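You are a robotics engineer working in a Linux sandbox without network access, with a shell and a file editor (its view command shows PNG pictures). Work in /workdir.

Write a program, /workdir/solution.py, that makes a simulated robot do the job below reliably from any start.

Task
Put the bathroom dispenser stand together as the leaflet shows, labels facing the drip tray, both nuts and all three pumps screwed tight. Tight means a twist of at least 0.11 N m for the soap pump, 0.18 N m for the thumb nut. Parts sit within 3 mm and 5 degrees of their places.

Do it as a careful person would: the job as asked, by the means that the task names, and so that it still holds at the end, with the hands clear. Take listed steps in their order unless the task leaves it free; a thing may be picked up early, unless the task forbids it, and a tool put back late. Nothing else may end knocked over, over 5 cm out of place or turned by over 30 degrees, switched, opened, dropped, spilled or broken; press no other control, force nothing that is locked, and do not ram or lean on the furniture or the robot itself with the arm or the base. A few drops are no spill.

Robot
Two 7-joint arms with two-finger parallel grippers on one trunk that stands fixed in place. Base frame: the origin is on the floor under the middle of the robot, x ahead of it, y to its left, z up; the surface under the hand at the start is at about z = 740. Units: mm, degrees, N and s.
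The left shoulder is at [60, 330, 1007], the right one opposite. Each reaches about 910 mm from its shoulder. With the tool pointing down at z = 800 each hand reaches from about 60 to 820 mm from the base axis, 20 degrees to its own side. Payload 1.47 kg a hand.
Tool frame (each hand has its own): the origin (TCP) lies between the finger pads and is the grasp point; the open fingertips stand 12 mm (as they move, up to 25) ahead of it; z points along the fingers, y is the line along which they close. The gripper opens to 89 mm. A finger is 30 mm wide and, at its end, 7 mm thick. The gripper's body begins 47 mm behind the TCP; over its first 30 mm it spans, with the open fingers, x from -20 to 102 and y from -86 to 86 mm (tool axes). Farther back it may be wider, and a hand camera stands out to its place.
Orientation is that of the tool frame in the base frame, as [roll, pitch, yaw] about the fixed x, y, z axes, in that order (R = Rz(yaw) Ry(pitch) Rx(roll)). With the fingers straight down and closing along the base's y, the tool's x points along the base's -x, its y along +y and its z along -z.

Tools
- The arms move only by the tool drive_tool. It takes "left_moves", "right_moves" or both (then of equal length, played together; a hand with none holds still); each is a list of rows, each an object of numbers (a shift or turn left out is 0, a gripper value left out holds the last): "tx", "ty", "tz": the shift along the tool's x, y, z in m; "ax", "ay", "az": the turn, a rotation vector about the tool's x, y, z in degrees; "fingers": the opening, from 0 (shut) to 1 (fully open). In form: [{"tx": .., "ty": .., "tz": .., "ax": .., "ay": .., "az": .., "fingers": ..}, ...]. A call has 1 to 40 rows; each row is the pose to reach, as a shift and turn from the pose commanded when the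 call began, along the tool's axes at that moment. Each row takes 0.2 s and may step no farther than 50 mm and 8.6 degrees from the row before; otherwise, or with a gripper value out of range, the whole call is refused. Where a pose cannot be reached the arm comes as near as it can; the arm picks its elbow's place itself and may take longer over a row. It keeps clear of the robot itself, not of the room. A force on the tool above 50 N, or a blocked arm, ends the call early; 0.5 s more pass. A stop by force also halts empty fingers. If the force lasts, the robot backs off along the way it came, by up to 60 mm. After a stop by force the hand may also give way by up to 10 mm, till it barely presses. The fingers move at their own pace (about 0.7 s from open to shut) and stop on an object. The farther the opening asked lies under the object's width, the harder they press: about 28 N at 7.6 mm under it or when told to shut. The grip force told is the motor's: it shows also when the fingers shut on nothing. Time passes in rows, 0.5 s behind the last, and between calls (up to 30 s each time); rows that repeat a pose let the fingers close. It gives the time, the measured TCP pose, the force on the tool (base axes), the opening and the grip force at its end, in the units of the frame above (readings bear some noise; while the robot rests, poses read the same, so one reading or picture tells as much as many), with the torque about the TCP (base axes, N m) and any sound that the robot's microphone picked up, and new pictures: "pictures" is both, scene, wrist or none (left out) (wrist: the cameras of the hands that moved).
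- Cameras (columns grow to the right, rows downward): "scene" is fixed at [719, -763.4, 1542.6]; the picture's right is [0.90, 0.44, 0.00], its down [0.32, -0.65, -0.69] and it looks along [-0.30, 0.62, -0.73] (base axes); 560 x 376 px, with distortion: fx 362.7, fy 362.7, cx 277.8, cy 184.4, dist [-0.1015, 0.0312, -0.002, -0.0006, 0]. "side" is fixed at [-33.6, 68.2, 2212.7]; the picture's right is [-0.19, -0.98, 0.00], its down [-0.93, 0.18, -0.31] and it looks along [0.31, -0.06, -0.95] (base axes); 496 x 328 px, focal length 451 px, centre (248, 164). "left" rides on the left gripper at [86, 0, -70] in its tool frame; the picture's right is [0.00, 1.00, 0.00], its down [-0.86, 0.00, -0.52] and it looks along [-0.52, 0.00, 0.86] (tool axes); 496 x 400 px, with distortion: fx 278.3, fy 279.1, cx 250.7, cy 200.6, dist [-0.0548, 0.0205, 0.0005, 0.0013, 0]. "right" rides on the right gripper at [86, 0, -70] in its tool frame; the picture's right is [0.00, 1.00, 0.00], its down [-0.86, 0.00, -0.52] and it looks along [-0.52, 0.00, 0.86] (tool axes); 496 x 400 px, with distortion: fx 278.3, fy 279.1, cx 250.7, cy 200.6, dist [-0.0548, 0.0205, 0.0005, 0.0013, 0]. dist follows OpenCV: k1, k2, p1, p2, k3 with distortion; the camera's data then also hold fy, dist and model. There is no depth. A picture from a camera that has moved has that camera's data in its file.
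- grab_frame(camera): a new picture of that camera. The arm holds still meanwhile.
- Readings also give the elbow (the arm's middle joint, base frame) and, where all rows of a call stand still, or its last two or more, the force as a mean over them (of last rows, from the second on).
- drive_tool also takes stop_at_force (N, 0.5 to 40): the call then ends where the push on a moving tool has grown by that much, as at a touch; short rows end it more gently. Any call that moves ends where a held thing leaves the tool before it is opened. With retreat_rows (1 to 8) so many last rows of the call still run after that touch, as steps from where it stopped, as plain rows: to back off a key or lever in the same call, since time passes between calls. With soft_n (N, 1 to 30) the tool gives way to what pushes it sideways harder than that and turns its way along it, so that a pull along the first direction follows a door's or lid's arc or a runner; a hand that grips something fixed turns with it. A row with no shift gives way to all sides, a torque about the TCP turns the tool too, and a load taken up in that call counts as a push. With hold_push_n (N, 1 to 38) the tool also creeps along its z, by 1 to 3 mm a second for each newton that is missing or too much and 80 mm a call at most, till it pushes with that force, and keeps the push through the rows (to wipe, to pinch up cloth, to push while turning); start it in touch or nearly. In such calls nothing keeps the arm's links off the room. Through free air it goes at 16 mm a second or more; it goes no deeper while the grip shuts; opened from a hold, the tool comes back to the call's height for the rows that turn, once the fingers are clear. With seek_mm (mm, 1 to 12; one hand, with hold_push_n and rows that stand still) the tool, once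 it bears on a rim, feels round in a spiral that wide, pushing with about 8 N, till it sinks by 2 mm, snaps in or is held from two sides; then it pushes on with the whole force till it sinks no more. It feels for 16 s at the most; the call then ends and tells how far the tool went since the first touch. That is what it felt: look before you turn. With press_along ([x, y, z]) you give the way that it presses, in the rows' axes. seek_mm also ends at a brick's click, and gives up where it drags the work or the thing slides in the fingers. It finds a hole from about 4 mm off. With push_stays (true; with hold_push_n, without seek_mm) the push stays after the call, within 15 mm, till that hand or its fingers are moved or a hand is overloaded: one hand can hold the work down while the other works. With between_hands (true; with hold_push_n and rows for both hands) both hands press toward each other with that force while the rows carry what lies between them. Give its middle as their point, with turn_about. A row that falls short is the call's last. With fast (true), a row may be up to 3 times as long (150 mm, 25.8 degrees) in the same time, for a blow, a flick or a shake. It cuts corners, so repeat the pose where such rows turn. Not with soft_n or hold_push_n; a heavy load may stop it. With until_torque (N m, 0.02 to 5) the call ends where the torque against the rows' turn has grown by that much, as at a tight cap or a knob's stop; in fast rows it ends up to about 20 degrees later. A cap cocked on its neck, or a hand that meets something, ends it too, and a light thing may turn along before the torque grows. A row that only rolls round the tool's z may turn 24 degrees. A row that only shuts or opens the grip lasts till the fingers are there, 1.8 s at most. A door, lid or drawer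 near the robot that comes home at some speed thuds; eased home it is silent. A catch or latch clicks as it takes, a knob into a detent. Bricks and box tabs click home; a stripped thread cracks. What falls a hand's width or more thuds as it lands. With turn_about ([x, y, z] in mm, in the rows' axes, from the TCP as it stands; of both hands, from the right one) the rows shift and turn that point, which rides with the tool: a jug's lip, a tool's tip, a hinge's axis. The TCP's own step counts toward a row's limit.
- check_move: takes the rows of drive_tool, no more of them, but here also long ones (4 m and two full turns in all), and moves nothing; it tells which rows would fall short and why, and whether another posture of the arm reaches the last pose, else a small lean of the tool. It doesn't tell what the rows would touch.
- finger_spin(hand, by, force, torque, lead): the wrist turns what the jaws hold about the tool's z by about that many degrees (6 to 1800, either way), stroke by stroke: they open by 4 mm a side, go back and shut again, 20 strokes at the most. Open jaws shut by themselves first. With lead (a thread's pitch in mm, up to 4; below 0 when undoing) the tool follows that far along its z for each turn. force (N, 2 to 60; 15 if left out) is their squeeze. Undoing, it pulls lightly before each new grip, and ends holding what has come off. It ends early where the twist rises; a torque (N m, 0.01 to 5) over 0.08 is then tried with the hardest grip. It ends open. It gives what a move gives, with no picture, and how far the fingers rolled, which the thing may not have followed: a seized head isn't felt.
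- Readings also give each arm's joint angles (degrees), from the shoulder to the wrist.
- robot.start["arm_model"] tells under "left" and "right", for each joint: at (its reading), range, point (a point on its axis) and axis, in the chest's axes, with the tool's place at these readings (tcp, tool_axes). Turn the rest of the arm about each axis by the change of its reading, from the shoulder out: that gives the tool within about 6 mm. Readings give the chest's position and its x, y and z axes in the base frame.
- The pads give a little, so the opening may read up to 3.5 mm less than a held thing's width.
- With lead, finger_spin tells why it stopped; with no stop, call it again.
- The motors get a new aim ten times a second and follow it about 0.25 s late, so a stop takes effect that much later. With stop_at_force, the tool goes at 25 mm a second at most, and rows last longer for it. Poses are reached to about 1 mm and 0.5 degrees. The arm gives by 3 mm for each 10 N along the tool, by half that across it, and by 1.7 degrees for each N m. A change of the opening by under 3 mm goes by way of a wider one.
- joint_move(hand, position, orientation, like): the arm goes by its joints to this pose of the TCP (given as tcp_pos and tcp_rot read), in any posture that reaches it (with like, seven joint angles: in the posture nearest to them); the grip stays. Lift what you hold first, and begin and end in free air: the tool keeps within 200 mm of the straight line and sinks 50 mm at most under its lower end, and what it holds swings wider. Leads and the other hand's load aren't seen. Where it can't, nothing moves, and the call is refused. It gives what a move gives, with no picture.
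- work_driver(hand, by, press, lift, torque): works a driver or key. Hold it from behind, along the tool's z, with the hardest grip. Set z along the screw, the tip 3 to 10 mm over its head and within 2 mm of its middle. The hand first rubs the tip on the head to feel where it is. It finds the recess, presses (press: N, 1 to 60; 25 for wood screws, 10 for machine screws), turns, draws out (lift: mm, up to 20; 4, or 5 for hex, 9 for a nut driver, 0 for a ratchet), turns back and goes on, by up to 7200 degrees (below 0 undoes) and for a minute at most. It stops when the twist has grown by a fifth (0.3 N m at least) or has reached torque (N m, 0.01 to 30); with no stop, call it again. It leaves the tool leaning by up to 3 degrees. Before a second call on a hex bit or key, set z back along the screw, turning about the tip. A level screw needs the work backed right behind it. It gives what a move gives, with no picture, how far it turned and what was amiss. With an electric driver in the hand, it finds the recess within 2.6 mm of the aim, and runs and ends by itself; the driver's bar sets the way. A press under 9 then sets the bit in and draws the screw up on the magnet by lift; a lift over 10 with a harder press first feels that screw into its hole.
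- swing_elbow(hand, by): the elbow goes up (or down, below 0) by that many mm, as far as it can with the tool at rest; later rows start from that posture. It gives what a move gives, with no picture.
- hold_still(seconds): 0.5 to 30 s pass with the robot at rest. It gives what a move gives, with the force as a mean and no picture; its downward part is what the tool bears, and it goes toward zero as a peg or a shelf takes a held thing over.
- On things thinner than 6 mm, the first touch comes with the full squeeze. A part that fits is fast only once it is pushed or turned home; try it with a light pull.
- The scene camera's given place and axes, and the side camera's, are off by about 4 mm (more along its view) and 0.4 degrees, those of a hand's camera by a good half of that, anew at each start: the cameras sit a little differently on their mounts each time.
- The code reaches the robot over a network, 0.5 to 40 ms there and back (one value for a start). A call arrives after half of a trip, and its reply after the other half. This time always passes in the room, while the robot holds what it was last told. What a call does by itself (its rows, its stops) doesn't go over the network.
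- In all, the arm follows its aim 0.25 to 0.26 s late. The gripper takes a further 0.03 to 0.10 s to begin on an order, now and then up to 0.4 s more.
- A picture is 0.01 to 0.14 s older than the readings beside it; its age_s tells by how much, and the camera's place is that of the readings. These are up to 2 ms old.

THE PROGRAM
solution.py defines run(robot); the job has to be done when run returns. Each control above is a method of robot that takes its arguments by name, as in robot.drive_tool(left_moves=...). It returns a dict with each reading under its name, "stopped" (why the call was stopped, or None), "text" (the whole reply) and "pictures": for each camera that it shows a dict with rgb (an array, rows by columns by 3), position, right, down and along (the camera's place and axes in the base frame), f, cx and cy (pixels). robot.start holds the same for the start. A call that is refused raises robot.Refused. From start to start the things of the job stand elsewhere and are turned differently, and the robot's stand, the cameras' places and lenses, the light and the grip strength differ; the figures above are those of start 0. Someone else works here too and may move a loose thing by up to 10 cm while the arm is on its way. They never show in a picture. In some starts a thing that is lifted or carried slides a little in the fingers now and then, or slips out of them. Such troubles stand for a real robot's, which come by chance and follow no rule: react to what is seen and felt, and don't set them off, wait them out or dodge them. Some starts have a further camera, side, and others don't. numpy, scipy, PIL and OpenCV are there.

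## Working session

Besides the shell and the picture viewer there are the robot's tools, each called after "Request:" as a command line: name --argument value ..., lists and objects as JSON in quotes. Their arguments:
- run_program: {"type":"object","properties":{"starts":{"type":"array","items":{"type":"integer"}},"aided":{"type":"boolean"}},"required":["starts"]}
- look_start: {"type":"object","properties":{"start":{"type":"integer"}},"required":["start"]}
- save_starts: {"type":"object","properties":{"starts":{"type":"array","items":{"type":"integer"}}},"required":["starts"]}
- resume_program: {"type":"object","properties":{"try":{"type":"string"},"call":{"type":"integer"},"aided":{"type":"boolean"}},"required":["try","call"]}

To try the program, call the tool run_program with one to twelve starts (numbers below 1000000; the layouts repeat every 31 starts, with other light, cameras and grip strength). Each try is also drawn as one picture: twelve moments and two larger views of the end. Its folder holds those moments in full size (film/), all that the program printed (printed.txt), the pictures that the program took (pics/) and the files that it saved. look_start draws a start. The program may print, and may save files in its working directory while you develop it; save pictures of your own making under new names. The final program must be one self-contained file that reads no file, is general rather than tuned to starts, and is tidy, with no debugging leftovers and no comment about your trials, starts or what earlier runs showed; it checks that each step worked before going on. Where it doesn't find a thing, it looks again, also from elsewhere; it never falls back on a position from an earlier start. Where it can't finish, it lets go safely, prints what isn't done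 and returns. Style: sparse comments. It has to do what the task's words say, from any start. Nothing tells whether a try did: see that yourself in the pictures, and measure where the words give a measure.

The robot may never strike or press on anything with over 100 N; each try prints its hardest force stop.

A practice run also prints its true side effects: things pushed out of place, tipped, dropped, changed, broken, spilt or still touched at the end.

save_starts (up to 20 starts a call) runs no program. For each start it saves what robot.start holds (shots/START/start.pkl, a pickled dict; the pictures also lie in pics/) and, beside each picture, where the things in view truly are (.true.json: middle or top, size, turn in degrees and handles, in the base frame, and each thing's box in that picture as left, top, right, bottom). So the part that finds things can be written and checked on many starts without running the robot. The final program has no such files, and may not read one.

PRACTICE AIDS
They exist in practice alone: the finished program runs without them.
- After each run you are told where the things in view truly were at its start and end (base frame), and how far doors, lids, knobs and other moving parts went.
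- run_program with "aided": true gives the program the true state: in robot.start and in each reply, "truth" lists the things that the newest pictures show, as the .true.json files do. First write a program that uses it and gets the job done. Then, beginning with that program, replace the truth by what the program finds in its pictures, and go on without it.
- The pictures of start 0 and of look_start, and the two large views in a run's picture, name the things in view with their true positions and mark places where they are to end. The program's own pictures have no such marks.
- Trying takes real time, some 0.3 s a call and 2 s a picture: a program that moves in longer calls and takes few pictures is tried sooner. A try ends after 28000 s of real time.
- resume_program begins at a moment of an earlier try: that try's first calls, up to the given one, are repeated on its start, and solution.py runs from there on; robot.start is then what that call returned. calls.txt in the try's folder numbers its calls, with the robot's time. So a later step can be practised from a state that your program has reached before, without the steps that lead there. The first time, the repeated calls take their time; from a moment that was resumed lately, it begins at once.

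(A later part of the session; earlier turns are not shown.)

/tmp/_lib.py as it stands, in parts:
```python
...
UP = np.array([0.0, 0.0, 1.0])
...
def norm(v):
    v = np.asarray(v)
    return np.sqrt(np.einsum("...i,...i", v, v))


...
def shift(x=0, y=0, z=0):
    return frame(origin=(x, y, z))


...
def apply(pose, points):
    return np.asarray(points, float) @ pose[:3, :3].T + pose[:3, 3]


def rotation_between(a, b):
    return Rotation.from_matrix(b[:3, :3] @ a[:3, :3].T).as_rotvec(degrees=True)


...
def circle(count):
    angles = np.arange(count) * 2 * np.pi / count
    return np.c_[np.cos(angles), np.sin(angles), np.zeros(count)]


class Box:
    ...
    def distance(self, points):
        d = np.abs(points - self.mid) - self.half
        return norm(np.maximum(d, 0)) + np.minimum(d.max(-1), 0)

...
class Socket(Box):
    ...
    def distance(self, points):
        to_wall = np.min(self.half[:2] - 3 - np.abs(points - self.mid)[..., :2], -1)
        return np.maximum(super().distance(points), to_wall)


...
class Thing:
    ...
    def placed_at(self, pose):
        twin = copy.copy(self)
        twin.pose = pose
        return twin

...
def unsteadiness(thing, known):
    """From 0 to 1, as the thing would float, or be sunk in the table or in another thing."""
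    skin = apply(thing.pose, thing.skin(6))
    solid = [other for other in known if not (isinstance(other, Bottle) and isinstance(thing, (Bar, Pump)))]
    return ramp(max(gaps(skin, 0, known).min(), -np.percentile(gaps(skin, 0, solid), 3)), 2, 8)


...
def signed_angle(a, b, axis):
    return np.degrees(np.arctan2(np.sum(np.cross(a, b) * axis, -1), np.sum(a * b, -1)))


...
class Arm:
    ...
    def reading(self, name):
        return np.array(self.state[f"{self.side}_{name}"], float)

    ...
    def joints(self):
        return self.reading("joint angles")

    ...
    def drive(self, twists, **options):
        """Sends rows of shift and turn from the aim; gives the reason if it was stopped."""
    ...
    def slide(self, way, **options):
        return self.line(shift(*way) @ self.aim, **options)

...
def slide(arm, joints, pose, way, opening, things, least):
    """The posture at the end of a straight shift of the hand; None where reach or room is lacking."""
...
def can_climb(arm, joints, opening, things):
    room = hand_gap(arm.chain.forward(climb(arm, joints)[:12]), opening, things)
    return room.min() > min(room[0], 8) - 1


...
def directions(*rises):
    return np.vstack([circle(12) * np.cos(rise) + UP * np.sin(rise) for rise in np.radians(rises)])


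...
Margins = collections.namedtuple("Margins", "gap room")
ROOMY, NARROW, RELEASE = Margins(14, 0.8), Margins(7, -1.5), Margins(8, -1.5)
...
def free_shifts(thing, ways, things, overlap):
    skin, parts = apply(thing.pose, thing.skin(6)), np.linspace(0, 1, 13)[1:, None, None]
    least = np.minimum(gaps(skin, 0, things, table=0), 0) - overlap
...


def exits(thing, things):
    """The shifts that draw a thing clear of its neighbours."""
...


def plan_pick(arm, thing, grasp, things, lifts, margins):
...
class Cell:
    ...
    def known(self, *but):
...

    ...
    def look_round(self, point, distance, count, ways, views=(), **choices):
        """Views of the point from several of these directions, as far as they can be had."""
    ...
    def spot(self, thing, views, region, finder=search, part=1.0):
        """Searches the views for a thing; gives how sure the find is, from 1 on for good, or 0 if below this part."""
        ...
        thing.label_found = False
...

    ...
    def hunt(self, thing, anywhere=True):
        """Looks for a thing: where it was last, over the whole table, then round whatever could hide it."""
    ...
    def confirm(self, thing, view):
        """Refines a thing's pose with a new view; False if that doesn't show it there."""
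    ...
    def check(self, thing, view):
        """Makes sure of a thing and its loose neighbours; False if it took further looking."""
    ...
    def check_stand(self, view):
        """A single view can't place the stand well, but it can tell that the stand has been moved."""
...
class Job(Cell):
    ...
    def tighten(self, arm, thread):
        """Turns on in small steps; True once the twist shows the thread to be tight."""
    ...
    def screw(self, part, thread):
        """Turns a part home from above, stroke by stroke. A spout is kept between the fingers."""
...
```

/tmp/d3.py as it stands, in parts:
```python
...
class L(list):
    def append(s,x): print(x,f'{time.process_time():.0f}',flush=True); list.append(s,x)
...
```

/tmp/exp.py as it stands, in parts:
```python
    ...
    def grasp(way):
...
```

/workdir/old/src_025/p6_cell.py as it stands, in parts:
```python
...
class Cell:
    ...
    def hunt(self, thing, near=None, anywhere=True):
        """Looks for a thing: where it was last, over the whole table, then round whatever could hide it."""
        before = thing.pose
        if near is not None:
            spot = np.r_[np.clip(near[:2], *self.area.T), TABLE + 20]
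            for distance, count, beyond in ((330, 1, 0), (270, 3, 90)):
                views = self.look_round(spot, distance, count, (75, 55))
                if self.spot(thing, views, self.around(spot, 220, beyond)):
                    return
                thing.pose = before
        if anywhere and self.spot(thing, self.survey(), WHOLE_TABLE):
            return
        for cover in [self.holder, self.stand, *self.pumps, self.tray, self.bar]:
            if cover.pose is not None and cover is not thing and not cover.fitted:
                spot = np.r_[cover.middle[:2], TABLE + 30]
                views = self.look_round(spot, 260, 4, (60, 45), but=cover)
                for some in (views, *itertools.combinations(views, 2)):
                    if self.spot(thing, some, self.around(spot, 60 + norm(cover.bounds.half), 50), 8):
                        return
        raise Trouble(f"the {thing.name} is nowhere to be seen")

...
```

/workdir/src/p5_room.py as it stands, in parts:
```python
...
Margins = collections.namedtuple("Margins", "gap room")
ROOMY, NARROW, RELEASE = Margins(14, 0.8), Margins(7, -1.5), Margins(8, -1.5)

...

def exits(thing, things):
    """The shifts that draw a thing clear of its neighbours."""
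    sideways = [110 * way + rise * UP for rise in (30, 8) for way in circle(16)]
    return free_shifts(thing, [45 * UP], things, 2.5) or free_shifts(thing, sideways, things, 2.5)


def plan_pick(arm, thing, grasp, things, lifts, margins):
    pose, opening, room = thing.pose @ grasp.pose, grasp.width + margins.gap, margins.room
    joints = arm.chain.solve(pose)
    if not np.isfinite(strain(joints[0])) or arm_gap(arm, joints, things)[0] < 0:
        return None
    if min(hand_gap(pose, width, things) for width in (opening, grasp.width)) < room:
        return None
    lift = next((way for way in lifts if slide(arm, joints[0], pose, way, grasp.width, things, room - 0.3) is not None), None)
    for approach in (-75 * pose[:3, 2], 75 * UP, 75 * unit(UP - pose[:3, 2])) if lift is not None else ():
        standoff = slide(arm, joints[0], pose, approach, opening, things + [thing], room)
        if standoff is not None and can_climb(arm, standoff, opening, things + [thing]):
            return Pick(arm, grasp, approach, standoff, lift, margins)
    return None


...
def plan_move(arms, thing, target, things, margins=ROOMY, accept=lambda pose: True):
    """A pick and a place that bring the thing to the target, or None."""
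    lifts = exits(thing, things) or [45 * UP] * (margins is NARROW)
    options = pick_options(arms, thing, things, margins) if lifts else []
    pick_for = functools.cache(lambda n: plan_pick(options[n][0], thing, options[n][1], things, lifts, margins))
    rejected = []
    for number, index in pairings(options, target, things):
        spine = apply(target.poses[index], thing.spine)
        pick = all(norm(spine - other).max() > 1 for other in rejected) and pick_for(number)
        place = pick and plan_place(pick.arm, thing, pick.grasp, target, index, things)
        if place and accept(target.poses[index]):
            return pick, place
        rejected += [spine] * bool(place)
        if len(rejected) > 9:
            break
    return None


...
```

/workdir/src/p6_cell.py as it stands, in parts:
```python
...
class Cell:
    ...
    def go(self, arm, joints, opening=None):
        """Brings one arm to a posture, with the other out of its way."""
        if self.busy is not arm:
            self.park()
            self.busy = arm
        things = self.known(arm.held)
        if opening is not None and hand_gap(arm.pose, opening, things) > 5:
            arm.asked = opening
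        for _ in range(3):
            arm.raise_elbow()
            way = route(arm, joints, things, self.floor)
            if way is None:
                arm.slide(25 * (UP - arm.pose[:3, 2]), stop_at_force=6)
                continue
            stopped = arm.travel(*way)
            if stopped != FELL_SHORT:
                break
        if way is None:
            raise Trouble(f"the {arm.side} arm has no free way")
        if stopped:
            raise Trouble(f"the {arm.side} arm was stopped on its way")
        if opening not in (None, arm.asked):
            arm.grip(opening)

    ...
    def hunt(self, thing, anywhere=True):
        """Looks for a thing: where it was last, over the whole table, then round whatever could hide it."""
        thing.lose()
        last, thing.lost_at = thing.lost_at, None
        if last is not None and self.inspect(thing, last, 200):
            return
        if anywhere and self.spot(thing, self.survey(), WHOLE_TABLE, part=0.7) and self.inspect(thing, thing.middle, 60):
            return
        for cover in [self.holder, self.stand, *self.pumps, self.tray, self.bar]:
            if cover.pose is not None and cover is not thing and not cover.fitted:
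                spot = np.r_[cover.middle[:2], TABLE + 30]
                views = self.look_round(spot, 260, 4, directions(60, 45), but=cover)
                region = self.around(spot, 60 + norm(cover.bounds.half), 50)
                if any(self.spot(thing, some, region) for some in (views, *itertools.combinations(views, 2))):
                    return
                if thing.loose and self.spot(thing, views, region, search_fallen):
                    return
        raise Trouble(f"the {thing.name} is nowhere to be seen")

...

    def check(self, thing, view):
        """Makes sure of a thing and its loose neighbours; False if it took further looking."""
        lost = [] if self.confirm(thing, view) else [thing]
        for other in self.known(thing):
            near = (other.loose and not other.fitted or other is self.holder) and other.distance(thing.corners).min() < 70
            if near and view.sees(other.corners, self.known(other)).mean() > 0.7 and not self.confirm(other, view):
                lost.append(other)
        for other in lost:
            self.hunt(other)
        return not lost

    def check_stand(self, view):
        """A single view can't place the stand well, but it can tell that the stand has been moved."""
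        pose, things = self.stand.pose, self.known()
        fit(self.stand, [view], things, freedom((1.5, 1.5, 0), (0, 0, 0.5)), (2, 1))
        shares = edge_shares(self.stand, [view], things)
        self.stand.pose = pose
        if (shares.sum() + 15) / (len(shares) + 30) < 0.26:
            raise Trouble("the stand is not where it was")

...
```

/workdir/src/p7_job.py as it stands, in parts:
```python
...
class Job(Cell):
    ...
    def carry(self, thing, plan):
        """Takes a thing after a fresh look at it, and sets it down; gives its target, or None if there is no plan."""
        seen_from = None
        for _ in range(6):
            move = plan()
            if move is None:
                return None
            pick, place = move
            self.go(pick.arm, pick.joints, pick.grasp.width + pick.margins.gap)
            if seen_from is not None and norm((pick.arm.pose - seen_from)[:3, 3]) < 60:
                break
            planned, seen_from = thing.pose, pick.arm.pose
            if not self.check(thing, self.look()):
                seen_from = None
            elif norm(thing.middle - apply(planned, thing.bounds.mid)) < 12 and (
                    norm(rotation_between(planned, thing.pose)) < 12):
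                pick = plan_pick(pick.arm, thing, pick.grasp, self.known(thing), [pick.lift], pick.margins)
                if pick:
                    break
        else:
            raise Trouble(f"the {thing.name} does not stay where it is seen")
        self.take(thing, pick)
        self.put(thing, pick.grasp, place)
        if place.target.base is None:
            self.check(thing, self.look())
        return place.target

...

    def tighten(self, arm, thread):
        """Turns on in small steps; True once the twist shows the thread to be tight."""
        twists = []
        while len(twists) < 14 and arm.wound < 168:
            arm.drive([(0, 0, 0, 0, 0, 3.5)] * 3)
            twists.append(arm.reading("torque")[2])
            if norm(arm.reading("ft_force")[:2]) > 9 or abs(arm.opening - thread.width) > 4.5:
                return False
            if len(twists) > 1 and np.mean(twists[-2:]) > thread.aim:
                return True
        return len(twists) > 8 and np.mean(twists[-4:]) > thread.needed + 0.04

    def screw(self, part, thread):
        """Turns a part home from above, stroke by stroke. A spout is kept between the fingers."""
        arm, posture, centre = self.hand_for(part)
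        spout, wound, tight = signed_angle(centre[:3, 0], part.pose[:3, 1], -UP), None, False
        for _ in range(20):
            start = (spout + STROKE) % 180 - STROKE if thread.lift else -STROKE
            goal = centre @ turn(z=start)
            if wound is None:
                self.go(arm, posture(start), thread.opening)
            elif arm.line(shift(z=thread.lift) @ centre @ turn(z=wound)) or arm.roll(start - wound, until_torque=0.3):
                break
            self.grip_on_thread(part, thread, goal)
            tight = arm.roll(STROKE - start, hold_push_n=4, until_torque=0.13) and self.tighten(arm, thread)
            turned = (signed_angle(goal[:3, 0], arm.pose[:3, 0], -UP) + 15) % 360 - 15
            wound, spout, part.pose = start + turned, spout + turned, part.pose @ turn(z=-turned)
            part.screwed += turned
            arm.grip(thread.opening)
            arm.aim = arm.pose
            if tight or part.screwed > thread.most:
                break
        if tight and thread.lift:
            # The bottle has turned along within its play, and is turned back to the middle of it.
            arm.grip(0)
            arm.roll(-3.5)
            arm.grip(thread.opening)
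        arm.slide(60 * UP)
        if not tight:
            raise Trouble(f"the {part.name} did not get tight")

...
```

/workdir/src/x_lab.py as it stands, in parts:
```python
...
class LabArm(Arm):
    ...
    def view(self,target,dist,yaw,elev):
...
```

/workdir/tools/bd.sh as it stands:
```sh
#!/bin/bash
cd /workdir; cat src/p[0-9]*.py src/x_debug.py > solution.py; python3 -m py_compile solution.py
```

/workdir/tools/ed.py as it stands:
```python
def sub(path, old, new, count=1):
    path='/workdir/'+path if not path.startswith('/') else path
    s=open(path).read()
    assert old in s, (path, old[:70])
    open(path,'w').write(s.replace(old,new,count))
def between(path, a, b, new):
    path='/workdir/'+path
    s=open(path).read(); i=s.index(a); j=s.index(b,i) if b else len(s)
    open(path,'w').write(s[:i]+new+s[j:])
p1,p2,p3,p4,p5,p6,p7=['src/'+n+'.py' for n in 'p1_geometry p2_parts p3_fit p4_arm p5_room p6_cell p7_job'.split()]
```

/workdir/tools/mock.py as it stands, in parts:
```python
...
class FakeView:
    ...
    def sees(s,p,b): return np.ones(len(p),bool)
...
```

```bash
cd /workdir; mkdir -p old/src_030 && cp src/*.py old/src_030/; cat > /tmp/e1.py <<'E'
exec(open('/workdir/tools/ed.py').read())
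between(p5,'def exits(thing, things):','def plan_pick(','''def exits(thing, things):
    """The shifts that draw a thing clear of its neighbours, to where it can be lifted away."""
    def clear(ways):
        return [way for way in free_shifts(thing, ways, things, 2.5)
                if free_shifts(thing.placed_at(shift(*way) @ thing.pose), [70 * UP], things, 2.5)]

    return clear([LIFT]) or clear([110 * way + rise * UP for rise in (30, 8) for way in circle(16)])


''')
sub(p5,"ROOMY, NARROW, RELEASE = Margins(14, 0.8), Margins(7, -1.5), Margins(8, -1.5)","ROOMY, NARROW, RELEASE, LIFT = Margins(14, 0.8), Margins(7, -1.5), Margins(8, -1.5), 45 * UP")
sub(p5,'''    lifts = exits(thing, things) or [45 * UP] * (margins is NARROW)
''','''    lifts = exits(thing, things)
    if margins is NARROW and not lifts:
        lifts = [way for way in exits(thing, [other for other in things if not other.loose]) if way is LIFT]
''')
sub(p5,'''    pose, opening, room = thing.pose @ grasp.pose, grasp.width + margins.gap, margins.room
''','''    def leads_out(way):
        end = slide(arm, joints[0], pose, way, grasp.width, things, room - 0.3)
        return end is not None and can_climb(arm, end, grasp.width, things)

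    pose, opening, room = thing.pose @ grasp.pose, grasp.width + margins.gap, margins.room
''')
sub(p5,'''    lift = next((way for way in lifts if slide(arm, joints[0], pose, way, grasp.width, things, room - 0.3) is not None), None)
''','''    lift = next(filter(leads_out, lifts), None)
''')
between(p6,'    def check(self, thing, view):','    def check_stand(','''    def check(self, thing, view):
        """Makes sure of a thing and its loose neighbours, if need be from elsewhere; False if one had to be looked for."""
        near = [other for other in self.known(thing) if (other.loose and not other.fitted or other is self.holder)
                and other.distance(thing.corners).min() < 70 and view.sees(other.corners, self.known(other)).mean() > 0.7]
        doubted = [other for other in (thing, *near) if not self.confirm(other, view)]
        lost = [other for other in doubted if not self.confirm(
            other, self.look_round(other.middle, 230, 2, directions(70, 55, 40), [view], but=other)[-1])]
        for other in lost:
            self.hunt(other)
        return not lost

''')
sub(p6,'''                if any(self.spot(thing, some, region) for some in (views, *itertools.combinations(views, 2))):
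                    return
''','''                for some in (views, *itertools.combinations(views, 2)):
                    if self.spot(thing, some, region) and not (thing.loose and unsteadiness(thing, self.known(thing)) > 0.8):
                        return
''')
sub(p6,"arm.slide(25 * (UP - arm.pose[:3, 2]), stop_at_force=6)","arm.slide(25 * (UP - arm.pose[:3, 2]), stop_at_force=4)")
sub(p7,'''            elif norm(thing.middle - apply(planned, thing.bounds.mid)) < 12 and (
                    norm(rotation_between(planned, thing.pose)) < 12):
''','''            elif all(norm((new - old)[:3, 3]) < 12 and norm(rotation_between(old, new)) < 12
                     for old, new in ((planned, thing.pose), (seen_from, pick.arm.pose))):
''')
between(p7,'    def tighten(self, arm, thread):','    def screw(','''    def tighten(self, arm, thread, twists):
        """Turns on in small steps, noting the twists, till they show the thread to be tight or the fingers slip."""
        for _ in range(14):
            if arm.wound > 168:
                break
            arm.drive([(0, 0, 0, 0, 0, 3.5)] * 3)
            if norm(arm.reading("ft_force")[:2]) > 9 or abs(arm.opening - thread.width) > 4.5:
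                return False
            twists.append(arm.reading("torque")[2])
            if len(twists) > 1 and np.mean(twists[-2:]) > thread.aim:
                return True
        return sum(twist > thread.needed + 0.04 for twist in twists) > 3

''')
sub(p7,"spout, wound, tight = signed_angle(centre[:3, 0], part.pose[:3, 1], -UP), None, False","spout, wound, tight, twists = signed_angle(centre[:3, 0], part.pose[:3, 1], -UP), None, False, []")
sub(p7,"and self.tighten(arm, thread)","and self.tighten(arm, thread, twists)")
E
python3 /tmp/e1.py && tools/bd.sh && cat tools/mock.py | head -60
```

```text
# kinematic mock: perception replaced by truth; usage: mock.py layouts...
exec(open('/workdir/tools/dev.py').read())
exec([l for l in open('/workdir/src/x_lab.py') if l.startswith('ARM_MODEL')][0])
import re,traceback,warnings; warnings.simplefilter('ignore')
VERB=os.environ.get('V')
def layout(n):
    T={}
    for f in glob.glob(f'/workdir/shots/{n}/pics/*.true.json'):
        for t in json.load(open(f))['things']: T[(t['name'],tuple(t['centre']))]=t
    for d in glob.glob(f'/workdir/runs/018_start{n}'):
        for t in truths(d):
            if t['name'] in('leaflet','pump holder'): T[(t['name'],tuple(t['centre']))]=t
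    return list(T.values())
class Refused(Exception): pass
class FakeView:
    def __init__(s,p,m,tool,*a): s.eye=apply(tool,CAMERA[:3,3])
    def sees(s,p,b): return np.ones(len(p),bool)
class Robot:
    Refused=Refused
    def __init__(s):
        s.st={'chest axes':np.eye(3),'chest position':[0,0,1007],'arm_model':ARM_MODEL,'stopped':None,'pictures':{'left':0,'right':0}}
        s.t=0;s.calls=0;s.pics=0;s.ch={};s.P={};s.turned=0;s.worst=(99,)
        for h in('left','right'):
            s.ch[h]=Chain(ARM_MODEL[h],shift(z=1007)); s.set(h,np.array(ARM_MODEL[h]['at'])); s.st[h+'_grip_width']=89; s.st[h+'_ft_force']=[0,0,0]; s.st[h+'_torque']=[0,0,.3]
        s.start=dict(s.st)
    def set(s,h,q,P=None):
        P=s.ch[h].forward(q[None])[0] if P is None else P; s.P[h]=P
        s.st.update({h+'_tcp_pos':P[:3,3].copy(),h+'_tcp_rot':Rotation.from_matrix(P[:3,:3]).as_euler('xyz',degrees=True),h+'_joint angles':q})
    def grab_frame(s,camera): s.pics+=1; s.t+=.3; return dict(s.st)
    def joint_move(s,hand,position,orientation,like): s.set(hand,np.array(like)); s.t+=4; return dict(s.st)
    def drive_tool(s,left_moves=None,right_moves=None,**o):
        h='left' if left_moves else 'right'; P0=prev=s.P[h]; s.calls+=1; s.t+=.5; s.st['stopped']=None
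        for r in left_moves or right_moves:
            P=P0@shift(r['tx']*1e3,r['ty']*1e3,r['tz']*1e3)@turn(r['ax'],r['ay'],r['az']); d=inverse(prev)@P; a=rotation_between(np.eye(4),d)
            if norm(d[:3,3])>50 or norm(a)>(24 if norm(a[:2])+norm(d[:3,3])<1e-6 else 8.6): raise RuntimeError(f'row too long {d[:3,3]} {a}')
            q=s.ch[h].solve(P,s.st[h+'_joint angles'],spare=0)[0]
            if np.isnan(q[0]) or np.abs(q-s.st[h+'_joint angles']).max()>30: print('   IK jump',q.round(),s.st[h+'_joint angles'].round()); q=s.st[h+'_joint angles'] if np.isnan(q[0]) else q
            s.t+=max(.2,norm(d[:3,3])/25*('stop_at_force' in o)); s.set(h,q,P); prev=P
            w=r['fingers']*89; w=max(w,s.width) if w==0 and s.st[h+'_grip_width']>0 and (len(left_moves or right_moves)==1 or s.shut) else w
            if abs(w-s.st[h+'_grip_width'])>1: s.t+=.8
            s.shut=r['fingers']==0 and w>0; s.st[h+'_grip_width']=w
            if o.get('stop_at_force')==6 and s.shut and s.lowering and r is (left_moves or right_moves)[-1] and len(left_moves or right_moves)>1 and norm(d[:3,3])<4.1 and (prev@d)[2,3]<prev[2,3]: s.st['stopped']='touch'
            if 'until_torque' in o and 'hold_push_n' in o:
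                s.turned+=a[2]
                if s.turned>s.need: s.st['stopped']='tight'; break
        return dict(s.st)
    width=0;shut=False;lowering=True
View=FakeView
fit=best_fit=settle=support=in_seat=lambda *a,**k:.8
calibrate=lambda *a,**k:None
Cell.check_stand=lambda *a:None
spout_turns=lambda *a:[]
Job.in_hand=lambda *a:True
def find_label(b,k):
    b.label_found=any(unit(v.eye-b.middle)@-b.pose[:3,1]>.3 for v in b.views) or len(b.views)>15; return -b.pose[None,:3,1]
def search(thing,*a,**k):
    thing.pose=thing.truth if thing.pose is None else thing.pose; return 0 if thing.pose is None else .8
search_fallen=search; Cell.spot.__defaults__=(search,1.0)
_lose=Thing.lose
def lose(t,where=None):
```

```bash
cd /workdir; sed -i 's/return sum(twist > thread.needed + 0.04 for twist in twists) > 3/return sum(twist > thread.needed + 0.035 for twist in twists) > 2/' src/p7_job.py; tools/bd.sh; export OMP_NUM_THREADS=1 OPENBLAS_NUM_THREADS=1; sed -n 60,100p tools/mock.py; (timeout 550 python3 tools/mock.py 2 7 8 10 12 1 4 > /tmp/m1.txt 2>&1 &) ; timeout 550 python3 tools/mock.py 16 20 25 15 19 11 17 > /tmp/m2.txt 2>&1; sleep 20; cat /tmp/m1.txt /tmp/m2.txt | cut -c1-250
```

```text
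def lose(t,where=None):
    if t.pose is not None: t.truth=t.pose if where is None else shift(*(where-t.middle))@t.pose
    _lose(t,where)
Thing.lose=lose
def wrap(cls,name,before):
    f=getattr(cls,name)
    def g(self,*a,**k): before(self,*a); return f(self,*a,**k)
    setattr(cls,name,g)
LOG=[]
def on_take(j,t,p): R.width=p.grasp.width; LOG.append(f"{t.name.split()[-1][:4]}:{p.arm.side[0]}{angle_between(-(t.pose@p.grasp.pose)[:3,2],UP):.0f}"+('' if p.grasp.cost<2.5 else f'w{p.grasp.width:.0f}')+('' if p.lift[2]==45 else 'x'))
def on_put(j,t,g,p): LOG[-1]+=('' if p.target.base else '*')+(f">{angle_between(-(p.target.poses[p.index]@g.pose)[:3,2],UP):.0f}" if isinstance(t,Pump) else '')
def on_screw(j,p,th): R.width=th.width; R.turned=0; R.need=715 if th.lift else 2300
wrap(Job,'aim_spout',lambda j,p: setattr(R,'width',31.6)); wrap(Job,'nudge',lambda j,t: LOG.append('nudge:'+t.name.split()[-1])); wrap(Job,'take',on_take); wrap(Job,'turn_loose',lambda j,p,a: setattr(R,'width',31.6)); wrap(Job,'put',on_put); wrap(Job,'screw',on_screw)
def setup(job,n,rng):
    T=layout(n); by=lambda nm:[t for t in T if t['name'].startswith(nm)]
    for t in job.things: t.truth=None
    for t,nm in [(job.stand,'dispenser'),(job.tray,'drip'),(job.bar,'lock'),(job.holder,'pump holder')]+[(b,b.name) for b in job.bottles]:
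        if by(nm): t.truth=tpose(by(nm)[0])
    for b in job.bottles:
        if b.truth is None: b.truth=upright(560,330,10)
    for t,u in zip(job.nuts,by('thumb')): t.truth=tpose(u)
    u=by('leaflet'); job.leaflet.truth=(upright(*u[0]['centre'][:2],u[0]['yaw']) if u else upright(max(t['centre'][0] for t in T if t['centre'][1]>50)+210,300,-90))@shift(y=-94)@Leaflet.rests[0]
    done=[]
    for t in job.things:
        if t.truth is not None: c=copy.copy(t); c.pose=t.truth; done.append(c)
    for t,u in zip(job.pumps,by('soap')):
        c=[]
        for yaw in rng.permutation(36)*10:
            for roll in (78,-78):
                P=turn(z=yaw)@turn(x=u['tilt'])@turn(z=roll); P[:3,3]=u['centre']-P[:3,:3]@t.bounds.mid
                g=gaps(apply(P,t.skin(5)),0,done,table=0).min(); c.append((min(g,0)-(0 if u['centre'][2]<761 or g<3 else 1),P))
        t.truth=max(c,key=lambda x:x[0])[1]; c=copy.copy(t); c.pose=t.truth; done.append(c)
    if n==12:
        P=np.array([[0.332,-0.928,0.167,856.075],[-0.14,-0.224,-0.964,-162.712],[0.933,0.297,-0.205,771.671]]); max(job.pumps,key=lambda p:p.truth[0,3]).truth=frame(aimed(P[:3,2],P[:3,0]),P[:3,3])
_init=Job.__init__
for n in map(int,sys.argv[1:]):
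    R=Robot(); LOG.clear(); J=[]
    def init(self,r): _init(self,r); setup(self,n%31,np.random.default_rng(n)); J.append(self)
    Job.__init__=init; t0=time.time()
    _pd=globals().get('_pd') or plan_drag
    def plan_drag(*a):
2 cpu23 t884 c411 p76 tray:r0 sham:r0 cond:l0 wash:r0 bar:l0 nut:r0* nut:l0 nut:r0 pump:l42>60 pump:r44>60 pump:r42>60
7 cpu36 t888 c422 p88 drag[-120,-20]1r10x-67 nut:r0* drag[-120,-20]0r10x-67 tray:r0 sham:r0 cond:l0 wash:l0 bar:l0 nut:l0 nut:r0 pump:r12w4*>12 pump:r27>75 pump:r27>75 pump:r42>60
8 cpu36 t886 c428 p86 drag[-140,20]1r10x3 sham:r0* drag[-140,20]0r10x3 tray:r0 sham:r0 cond:l0 wash:l0 bar:l0 nut:l0* nut:r0 nut:r0 pump:r27>75 pump:l32>75 pump:r15w23>0
10 cpu29 t877 c410 p80 drag[-100,-40]0r0x0 tray:r0 sham:r15 cond:r0 wash:l0 bar:l0 nut:r15* nut:r0 nut:r0 pump:l42x>60 pump:l15>75 pump:r30>60
12 cpu42 t961 c449 p87 drag[-100,80]0l10x-67 drag[-60,-140]0l10x68 tray:r0 sham:l15 cond:l0 wash:l0 bar:l0 nut:l0 nut:r15* nut:r0 pump:r42>60 hold:r6x pump:r31w4*>35 pump:l27>75 pump:r29>75
16 cpu25 t880 c413 p80 tray:r0x sham:l0 cond:l0 wash:r0 bar:l0 nut:l0 nut:r0 pump:l29>90 pump:r4*>4 pump:l27>75 pump:r45>60
20 cpu19 t811 c388 p74 tray:r0 sham:l0 cond:l0 wash:l0 bar:l0 nut:r0 nut:r0 pump:r17x>90 pump:r27>75 pump:r12x>90
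25 cpu20 t852 c408 p75 tray:r0 sham:r0 cond:l0 wash:r0 bar:l0 nut:r0 nut:r0 pump:r30*>49 pump:r42>60 pump:r12>90 pump:r42>60
15 cpu17 t852 c398 p75 tray:r0x sham:l0 cond:l0 wash:l0 bar:l0 nut:l0 nut:r0 pump:r17>90 pump:l29>75 pump:r30>60
19 cpu44 t1006 c461 p98 drag[-100,20]1l20x66 wash:r0* drag[-100,20]0l20x66 drag[-20,60]0l10x67 tray:r0 sham:l0 cond:l0 wash:l0 nudge:bar bar:l0 nut:r0 pump:r4*>4 nut:r0* nut:l0 pump:r12>90 pump:r12>90 pump:r57>45
11 cpu22 t802 c384 p72 pump:r27*>27 tray:r0 sham:l0 cond:l0 wash:l0 bar:l0 nut:l0 nut:r0 pump:l42>60 pump:l28>45 pump:r42>60
17 cpu20 t814 c390 p75 tray:r0 sham:l0 cond:l0 wash:l0 bar:l0 nut:r0 nut:r0 pump:r13>90 pump:r3>90 pump:r22>90
```

```bash
cd /workdir; cat /tmp/m1.txt | tail -2 | cut -c1-250; tools/bd.sh; python3 -c "import ast;ast.parse(open('solution.py').read())"
```

```text
10 cpu29 t877 c410 p80 drag[-100,-40]0r0x0 tray:r0 sham:r15 cond:r0 wash:l0 bar:l0 nut:r15* nut:r0 nut:r0 pump:l42x>60 pump:l15>75 pump:r30>60
12 cpu42 t961 c449 p87 drag[-100,80]0l10x-67 drag[-60,-140]0l10x68 tray:r0 sham:l15 cond:l0 wash:l0 bar:l0 nut:l0 nut:r15* nut:r0 pump:r42>60 hold:r6x pump:r31w4*>35 pump:l27>75 pump:r29>75
```

Request:
run_program --starts '[144,149,128,131,135,140,141,139]' --aided true

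```text
start 144: the program ran to its end; ended at 943 s after 560 calls; force stops 0; side effects: none; picture: runs/031_start144/film.png
truly, at the start (base frame, mm): dispenser stand middle [487.0, -77.0, 803.0], turned -144.0 degrees; shampoo bottle middle [484.0, 295.0, 798.0], turned 103.0 degrees; conditioner bottle middle [706.0, 247.0, 798.0], turned -94.0 degrees; body wash bottle middle [432.0, 123.0, 798.0], turned -150.0 degrees; lock bar middle [586.0, 321.0, 757.0], turned -78.0 degrees; drip tray middle [497.0, -406.0, 748.0], turned -84.0 degrees; soap pump middle [651.0, -491.0, 766.0], turned -152.0 degrees; soap pump middle [336.0, -367.0, 758.0], turned 102.0 degrees; soap pump middle [599.0, -308.0, 760.0], turned -83.0 degrees; thumb nut middle [740.0, -161.0, 749.0], turned 94.0 degrees; thumb nut middle [432.0, -275.0, 749.0], turned -30.0 degrees; pump holder middle [627.0, -376.0, 779.0], turned -92.0 degrees
truly, at the end (base frame, mm): dispenser stand middle [487.0, -78.0, 803.0], turned -144.0 degrees; shampoo bottle middle [556.0, -55.0, 810.0], turned -144.0 degrees; conditioner bottle middle [500.0, -96.0, 810.0], turned -144.0 degrees; body wash bottle middle [444.0, -136.0, 810.0], turned -145.0 degrees; lock bar middle [500.0, -96.0, 851.0], turned -145.0 degrees; drip tray middle [469.0, -53.0, 760.0], turned 36.0 degrees; soap pump middle [438.0, -128.0, 845.0], turned -145.0 degrees; soap pump middle [495.0, -87.0, 845.0], turned -148.0 degrees; soap pump middle [550.0, -47.0, 845.0], turned -145.0 degrees; thumb nut middle [602.0, -22.0, 863.0], turned 106.0 degrees; thumb nut middle [397.0, -169.0, 863.0], turned -45.0 degrees
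g0:108 i43:31 i60:47 i88:28 i106:38 i128:36 f151:129 f228:125 f307:122 f384:128 f472:128 t942 cpu126

start 149: the program ran to its end; ended at 1443 s after 783 calls; force stops 0; side effects: none; picture: runs/031_start149/film.png
truly, at the start (base frame, mm): dispenser stand middle [498.0, -10.0, 803.0], turned 105.0 degrees; shampoo bottle middle [405.0, 211.0, 798.0], turned 97.0 degrees; conditioner bottle middle [699.0, 102.0, 798.0], turned -34.0 degrees; body wash bottle middle [704.0, -146.0, 798.0], turned 51.0 degrees; lock bar middle [654.0, 311.0, 757.0], turned -113.0 degrees; drip tray middle [531.0, -406.0, 748.0], turned -115.0 degrees; soap pump middle [604.0, -436.0, 758.0], turned -135.0 degrees; soap pump middle [656.0, -486.0, 758.0], turned -34.0 degrees; soap pump middle [538.0, -291.0, 790.0], turned -54.0 degrees; thumb nut middle [487.0, -259.0, 749.0], turned 80.0 degrees; thumb nut middle [438.0, -308.0, 749.0], turned 94.0 degrees; pump holder middle [701.0, -390.0, 779.0], turned -90.0 degrees
truly, at the end (base frame, mm): dispenser stand middle [504.0, -9.0, 803.0], turned 108.0 degrees; shampoo bottle middle [504.0, -82.0, 810.0], turned 107.0 degrees; conditioner bottle middle [483.0, -15.0, 810.0], turned 107.0 degrees; body wash bottle middle [462.0, 51.0, 810.0], turned 108.0 degrees; lock bar middle [483.0, -16.0, 851.0], turned 107.0 degrees; drip tray middle [532.0, 1.0, 760.0], turned -72.0 degrees; soap pump middle [493.0, -12.0, 845.0], turned 107.0 degrees; soap pump middle [472.0, 54.0, 845.0], turned 107.0 degrees; soap pump middle [514.0, -80.0, 845.0], turned 105.0 degrees; thumb nut middle [521.0, -136.0, 863.0], turned 74.0 degrees; thumb nut middle [445.0, 105.0, 863.0], turned 89.0 degrees
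the soap pump did not stay on its thread
the soap pump did not come up with the hand
the soap pump did not come up with the hand
the soap pump did not stay on its thread
the stand is not where it was
g0:89 i34:32 i52:28 i70:36 i90:40 i117:38 f141:170 f251:124 f330:88 r375:21 f389:39 r399:28 f416:32 r425:145 f481:57 r502:33 f519:80 f564:27 r574:35 f592:138 f685:139 t1443 cpu301

start 128: the program ran to its end; ended at 1429 s after 769 calls; force stops 0; side effects: none; picture: runs/031_start128/film.png
truly, at the start (base frame, mm): dispenser stand middle [671.0, 111.0, 803.0], turned -4.0 degrees; shampoo bottle middle [551.0, 434.0, 798.0], turned 136.0 degrees; conditioner bottle middle [511.0, 240.0, 798.0], turned 17.0 degrees; body wash bottle middle [641.0, 302.0, 798.0], turned 43.0 degrees; lock bar middle [757.0, 390.0, 757.0], turned -108.0 degrees; drip tray middle [556.0, -195.0, 748.0], turned -14.0 degrees; soap pump middle [497.0, -302.0, 752.0], turned -32.0 degrees; soap pump middle [693.0, 46.0, 766.0], turned 67.0 degrees; soap pump middle [632.0, -261.0, 758.0], turned 118.0 degrees; thumb nut middle [717.0, -2.0, 749.0], turned -151.0 degrees; thumb nut middle [639.0, -295.0, 749.0], turned -36.0 degrees; pump holder middle [732.0, -260.0, 779.0], turned -90.0 degrees
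truly, at the end (base frame, mm): dispenser stand middle [608.0, 148.0, 803.0], turned 11.0 degrees; shampoo bottle middle [536.0, 157.0, 810.0], turned 11.0 degrees; conditioner bottle middle [604.0, 170.0, 810.0], turned 11.0 degrees; body wash bottle middle [673.0, 184.0, 810.0], turned 11.0 degrees; lock bar middle [605.0, 169.0, 851.0], turned -169.0 degrees; drip tray middle [614.0, 118.0, 760.0], turned 11.0 degrees; soap pump middle [675.0, 174.0, 845.0], turned 11.0 degrees; soap pump middle [538.0, 146.0, 845.0], turned 11.0 degrees; soap pump middle [606.0, 160.0, 845.0], turned 11.0 degrees; thumb nut middle [481.0, 146.0, 863.0], turned 165.0 degrees; thumb nut middle [728.0, 194.0, 863.0], turned 47.0 degrees
the shampoo slipped out
the lock bar slipped out
the soap pump doesn't show in the hand
g0:85 d32:68 i66:28 i86:16 r95:39 i119:77 i158:28 i178:27 i196:15 r203:23 i219:129 f263:159 f352:159 f444:27 r455:28 f469:203 f573:141 f662:152 t1429 cpu253

start 131: the program ran to its end; ended at 1483 s after 853 calls; force stops 0; side effects: none; picture: runs/031_start131/film.png
truly, at the start (base frame, mm): dispenser stand middle [630.0, -57.0, 803.0], turned -2.0 degrees; shampoo bottle middle [424.0, 83.0, 798.0], turned 27.0 degrees; conditioner bottle middle [575.0, 506.0, 798.0], turned -171.0 degrees; body wash bottle middle [371.0, 173.0, 798.0], turned -65.0 degrees; lock bar middle [547.0, 283.0, 757.0], turned -97.0 degrees; drip tray middle [495.0, -227.0, 748.0], turned -82.0 degrees; soap pump middle [525.0, -266.0, 758.0], turned 81.0 degrees; soap pump middle [531.0, -329.0, 766.0], turned 60.0 degrees; soap pump middle [902.0, -195.0, 758.0], turned -34.0 degrees; thumb nut middle [441.0, -36.0, 749.0], turned 127.0 degrees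; thumb nut middle [333.0, -116.0, 749.0], turned 26.0 degrees
truly, at the end (base frame, mm): dispenser stand middle [611.0, 58.0, 803.0], turned 40.0 degrees; shampoo bottle middle [544.0, 29.0, 810.0], turned 39.0 degrees; conditioner bottle middle [598.0, 74.0, 810.0], turned 40.0 degrees; body wash bottle middle [650.0, 119.0, 810.0], turned 40.0 degrees; lock bar middle [598.0, 75.0, 851.0], turned -140.0 degrees; drip tray middle [630.0, 34.0, 760.0], turned 40.0 degrees; soap pump middle [550.0, 21.0, 845.0], turned 39.0 degrees; soap pump middle [656.0, 111.0, 845.0], turned 38.0 degrees; soap pump middle [604.0, 66.0, 845.0], turned 39.0 degrees; thumb nut middle [500.0, -7.0, 863.0], turned 113.0 degrees; thumb nut middle [693.0, 156.0, 863.0], turned 20.0 degrees
the fingers missed the thumb nut
the soap pump does not go home
the fingers did not get to the soap pump
the soap pump does not go home
g0:89 d35:36 i51:43 i83:26 i101:44 i129:35 i151:36 f176:141 f273:11 r280:36 f298:152 f384:118 r451:24 f463:129 f545:161 f646:16 r653:40 f671:134 r727:31 f740:154 t1483 cpu219

start 135: the program ran to its end; ended at 1871 s after 993 calls; force stops 0; side effects: none; picture: runs/031_start135/film.png
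truly, at the start (base frame, mm): dispenser stand middle [554.0, 41.0, 803.0], turned -87.0 degrees; shampoo bottle middle [445.0, 422.0, 798.0], turned 143.0 degrees; conditioner bottle middle [715.0, 311.0, 798.0], turned -69.0 degrees; body wash bottle middle [531.0, 289.0, 798.0], turned 77.0 degrees; lock bar middle [615.0, 409.0, 757.0], turned -96.0 degrees; drip tray middle [429.0, -4.0, 748.0], turned 87.0 degrees; soap pump middle [621.0, -54.0, 763.0], turned 140.0 degrees; soap pump middle [402.0, -57.0, 755.0], turned 20.0 degrees; soap pump middle [388.0, -259.0, 758.0], turned -15.0 degrees; thumb nut middle [705.0, 66.0, 749.0], turned 130.0 degrees; thumb nut middle [554.0, -234.0, 749.0], turned 61.0 degrees; bar rest middle [615.0, 409.0, 747.0], turned -96.0 degrees
truly, at the end (base frame, mm): dispenser stand middle [548.0, 38.0, 803.0], turned -90.0 degrees; shampoo bottle middle [570.0, 107.0, 810.0], turned -91.0 degrees; conditioner bottle middle [569.0, 37.0, 810.0], turned -90.0 degrees; body wash bottle middle [571.0, -33.0, 810.0], turned -90.0 degrees; lock bar middle [569.0, 37.0, 851.0], turned -90.0 degrees; drip tray middle [517.0, 38.0, 760.0], turned 90.0 degrees; soap pump middle [559.0, 37.0, 845.0], turned -89.0 degrees; soap pump middle [559.0, 108.0, 845.0], turned -96.0 degrees; soap pump middle [560.0, -32.0, 845.0], turned -93.0 degrees; thumb nut middle [569.0, 164.0, 863.0], turned 76.0 degrees; thumb nut middle [570.0, -88.0, 863.0], turned 70.0 degrees
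the soap pump cannot be taken
the fingers did not get to the soap pump
the soap pump slipped out
the soap pump does not go home
the soap pump cannot be set down
g0:105 i44:22 r46:144 i106:21 r112:307 i221:102 r264:19 i278:75 i313:45 i340:31 i359:42 i386:37 f415:148 f514:160 f615:184 f727:140 f823:102 r871:0 r872:29 f885:136 t1871 cpu423

start 140: the program ran to its end; ended at 1175 s after 715 calls; force stops 0; side effects: none; picture: runs/031_start140/film.png
truly, at the start (base frame, mm): dispenser stand middle [552.0, -100.0, 803.0], turned -81.0 degrees; shampoo bottle middle [695.0, 44.0, 798.0], turned -97.0 degrees; conditioner bottle middle [724.0, 152.0, 798.0], turned -37.0 degrees; body wash bottle middle [690.0, -134.0, 798.0], turned -125.0 degrees; lock bar middle [561.0, 221.0, 757.0], turned -64.0 degrees; drip tray middle [446.0, -458.0, 748.0], turned 146.0 degrees; soap pump middle [464.0, -438.0, 770.0], turned -119.0 degrees; soap pump middle [737.0, -340.0, 758.0], turned 118.0 degrees; soap pump middle [548.0, -319.0, 758.0], turned 98.0 degrees; thumb nut middle [409.0, -149.0, 749.0], turned -51.0 degrees; thumb nut middle [711.0, -218.0, 749.0], turned 100.0 degrees; pump holder middle [672.0, -427.0, 779.0], turned -87.0 degrees
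truly, at the end (base frame, mm): dispenser stand middle [551.0, -100.0, 803.0], turned -81.0 degrees; shampoo bottle middle [561.0, -28.0, 810.0], turned -81.0 degrees; conditioner bottle middle [573.0, -96.0, 810.0], turned -81.0 degrees; body wash bottle middle [584.0, -165.0, 810.0], turned -81.0 degrees; lock bar middle [573.0, -97.0, 851.0], turned -81.0 degrees; drip tray middle [521.0, -105.0, 760.0], turned -81.0 degrees; soap pump middle [551.0, -29.0, 845.0], turned -85.0 degrees; soap pump middle [574.0, -167.0, 845.0], turned -82.0 degrees; soap pump middle [563.0, -98.0, 845.0], turned -80.0 degrees; thumb nut middle [552.0, 28.0, 863.0], turned -69.0 degrees; thumb nut middle [594.0, -221.0, 863.0], turned 86.0 degrees
g0:90 i35:73 i69:39 i93:32 i112:42 i137:34 f160:173 f276:173 f387:156 f476:190 f601:154 t1175 cpu139

start 141: the program ran to its end; ended at 766 s after 437 calls; force stops 0; side effects: none; picture: runs/031_start141/film.png
truly, at the start (base frame, mm): dispenser stand middle [406.0, 2.0, 803.0], turned -116.0 degrees; shampoo bottle middle [636.0, 72.0, 798.0], turned 42.0 degrees; conditioner bottle middle [423.0, 288.0, 798.0], turned 27.0 degrees; body wash bottle middle [468.0, 389.0, 798.0], turned 138.0 degrees; lock bar middle [608.0, 275.0, 757.0], turned -105.0 degrees; drip tray middle [445.0, -342.0, 748.0], turned -84.0 degrees; soap pump middle [767.0, -411.0, 758.0], turned -130.0 degrees; soap pump middle [324.0, -129.0, 759.0], turned -44.0 degrees; soap pump middle [645.0, -84.0, 752.0], turned 164.0 degrees; thumb nut middle [379.0, -282.0, 749.0], turned -127.0 degrees; thumb nut middle [579.0, -161.0, 749.0], turned 177.0 degrees; pump holder middle [582.0, -310.0, 779.0], turned -90.0 degrees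; bar rest middle [608.0, 275.0, 747.0], turned -105.0 degrees
truly, at the end (base frame, mm): dispenser stand middle [406.0, 2.0, 803.0], turned -116.0 degrees; shampoo bottle middle [456.0, 54.0, 811.0], turned -116.0 degrees; conditioner bottle middle [426.0, -7.0, 810.0], turned -116.0 degrees; body wash bottle middle [396.0, -71.0, 810.0], turned -116.0 degrees; lock bar middle [426.0, -7.0, 851.0], turned -116.0 degrees; drip tray middle [379.0, 15.0, 760.0], turned -116.0 degrees; soap pump middle [767.0, -411.0, 758.0], turned -130.0 degrees; soap pump middle [451.0, 45.0, 851.0], turned -27.0 degrees; soap pump middle [645.0, -84.0, 752.0], turned 164.0 degrees; thumb nut middle [371.0, -121.0, 863.0], turned -130.0 degrees; thumb nut middle [481.0, 106.0, 863.0], turned -172.0 degrees
the conditioner slipped out
the right arm was stopped on its way
the right arm was stopped on its way
the right arm was stopped on its way
the right arm was stopped on its way
Not in place: soap pump, soap pump, soap pump
g0:90 i35:83 i73:43 i97:17 r106:36 i129:53 i151:40 i179:31 f202:136 f283:133 f367:70 r407:7 r416:7 r425:7 t766 cpu116

start 139: the program ran to its end; ended at 1354 s after 718 calls; force stops 0; side effects: none; picture: runs/031_start139/film.png
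truly, at the start (base frame, mm): dispenser stand middle [532.0, 90.0, 803.0], turned -91.0 degrees; shampoo bottle middle [464.0, 305.0, 798.0], turned 29.0 degrees; conditioner bottle middle [369.0, 350.0, 798.0], turned -142.0 degrees; body wash bottle middle [391.0, 486.0, 798.0], turned 92.0 degrees; lock bar middle [644.0, 394.0, 757.0], turned -109.0 degrees; drip tray middle [390.0, -118.0, 748.0], turned -76.0 degrees; soap pump middle [374.0, 3.0, 758.0], turned 109.0 degrees; soap pump middle [367.0, -36.0, 770.0], turned 21.0 degrees; soap pump middle [656.0, -217.0, 752.0], turned -4.0 degrees; thumb nut middle [639.0, 73.0, 749.0], turned 15.0 degrees; thumb nut middle [656.0, -75.0, 749.0], turned -105.0 degrees; pump holder middle [582.0, -210.0, 779.0], turned -90.0 degrees
truly, at the end (base frame, mm): dispenser stand middle [529.0, 78.0, 803.0], turned -94.0 degrees; shampoo bottle middle [556.0, 145.0, 810.0], turned -94.0 degrees; conditioner bottle middle [551.0, 75.0, 810.0], turned -93.0 degrees; body wash bottle middle [547.0, 6.0, 810.0], turned -94.0 degrees; lock bar middle [552.0, 76.0, 851.0], turned -94.0 degrees; drip tray middle [499.0, 80.0, 760.0], turned -94.0 degrees; soap pump middle [546.0, 146.0, 845.0], turned -95.0 degrees; soap pump middle [541.0, 76.0, 845.0], turned -92.0 degrees; soap pump middle [537.0, 7.0, 845.0], turned -94.0 degrees; thumb nut middle [559.0, 202.0, 863.0], turned -9.0 degrees; thumb nut middle [543.0, -50.0, 863.0], turned -129.0 degrees
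the stand is not where it was
the soap pump slipped out
the left arm was stopped on its way
g0:90 i35:32 i54:43 i80:34 i103:33 i122:31 f145:121 f215:132 f291:181 f396:173 f494:88 r529:26 f543:123 r587:3 r590:52 f610:175 t1354 cpu237
```

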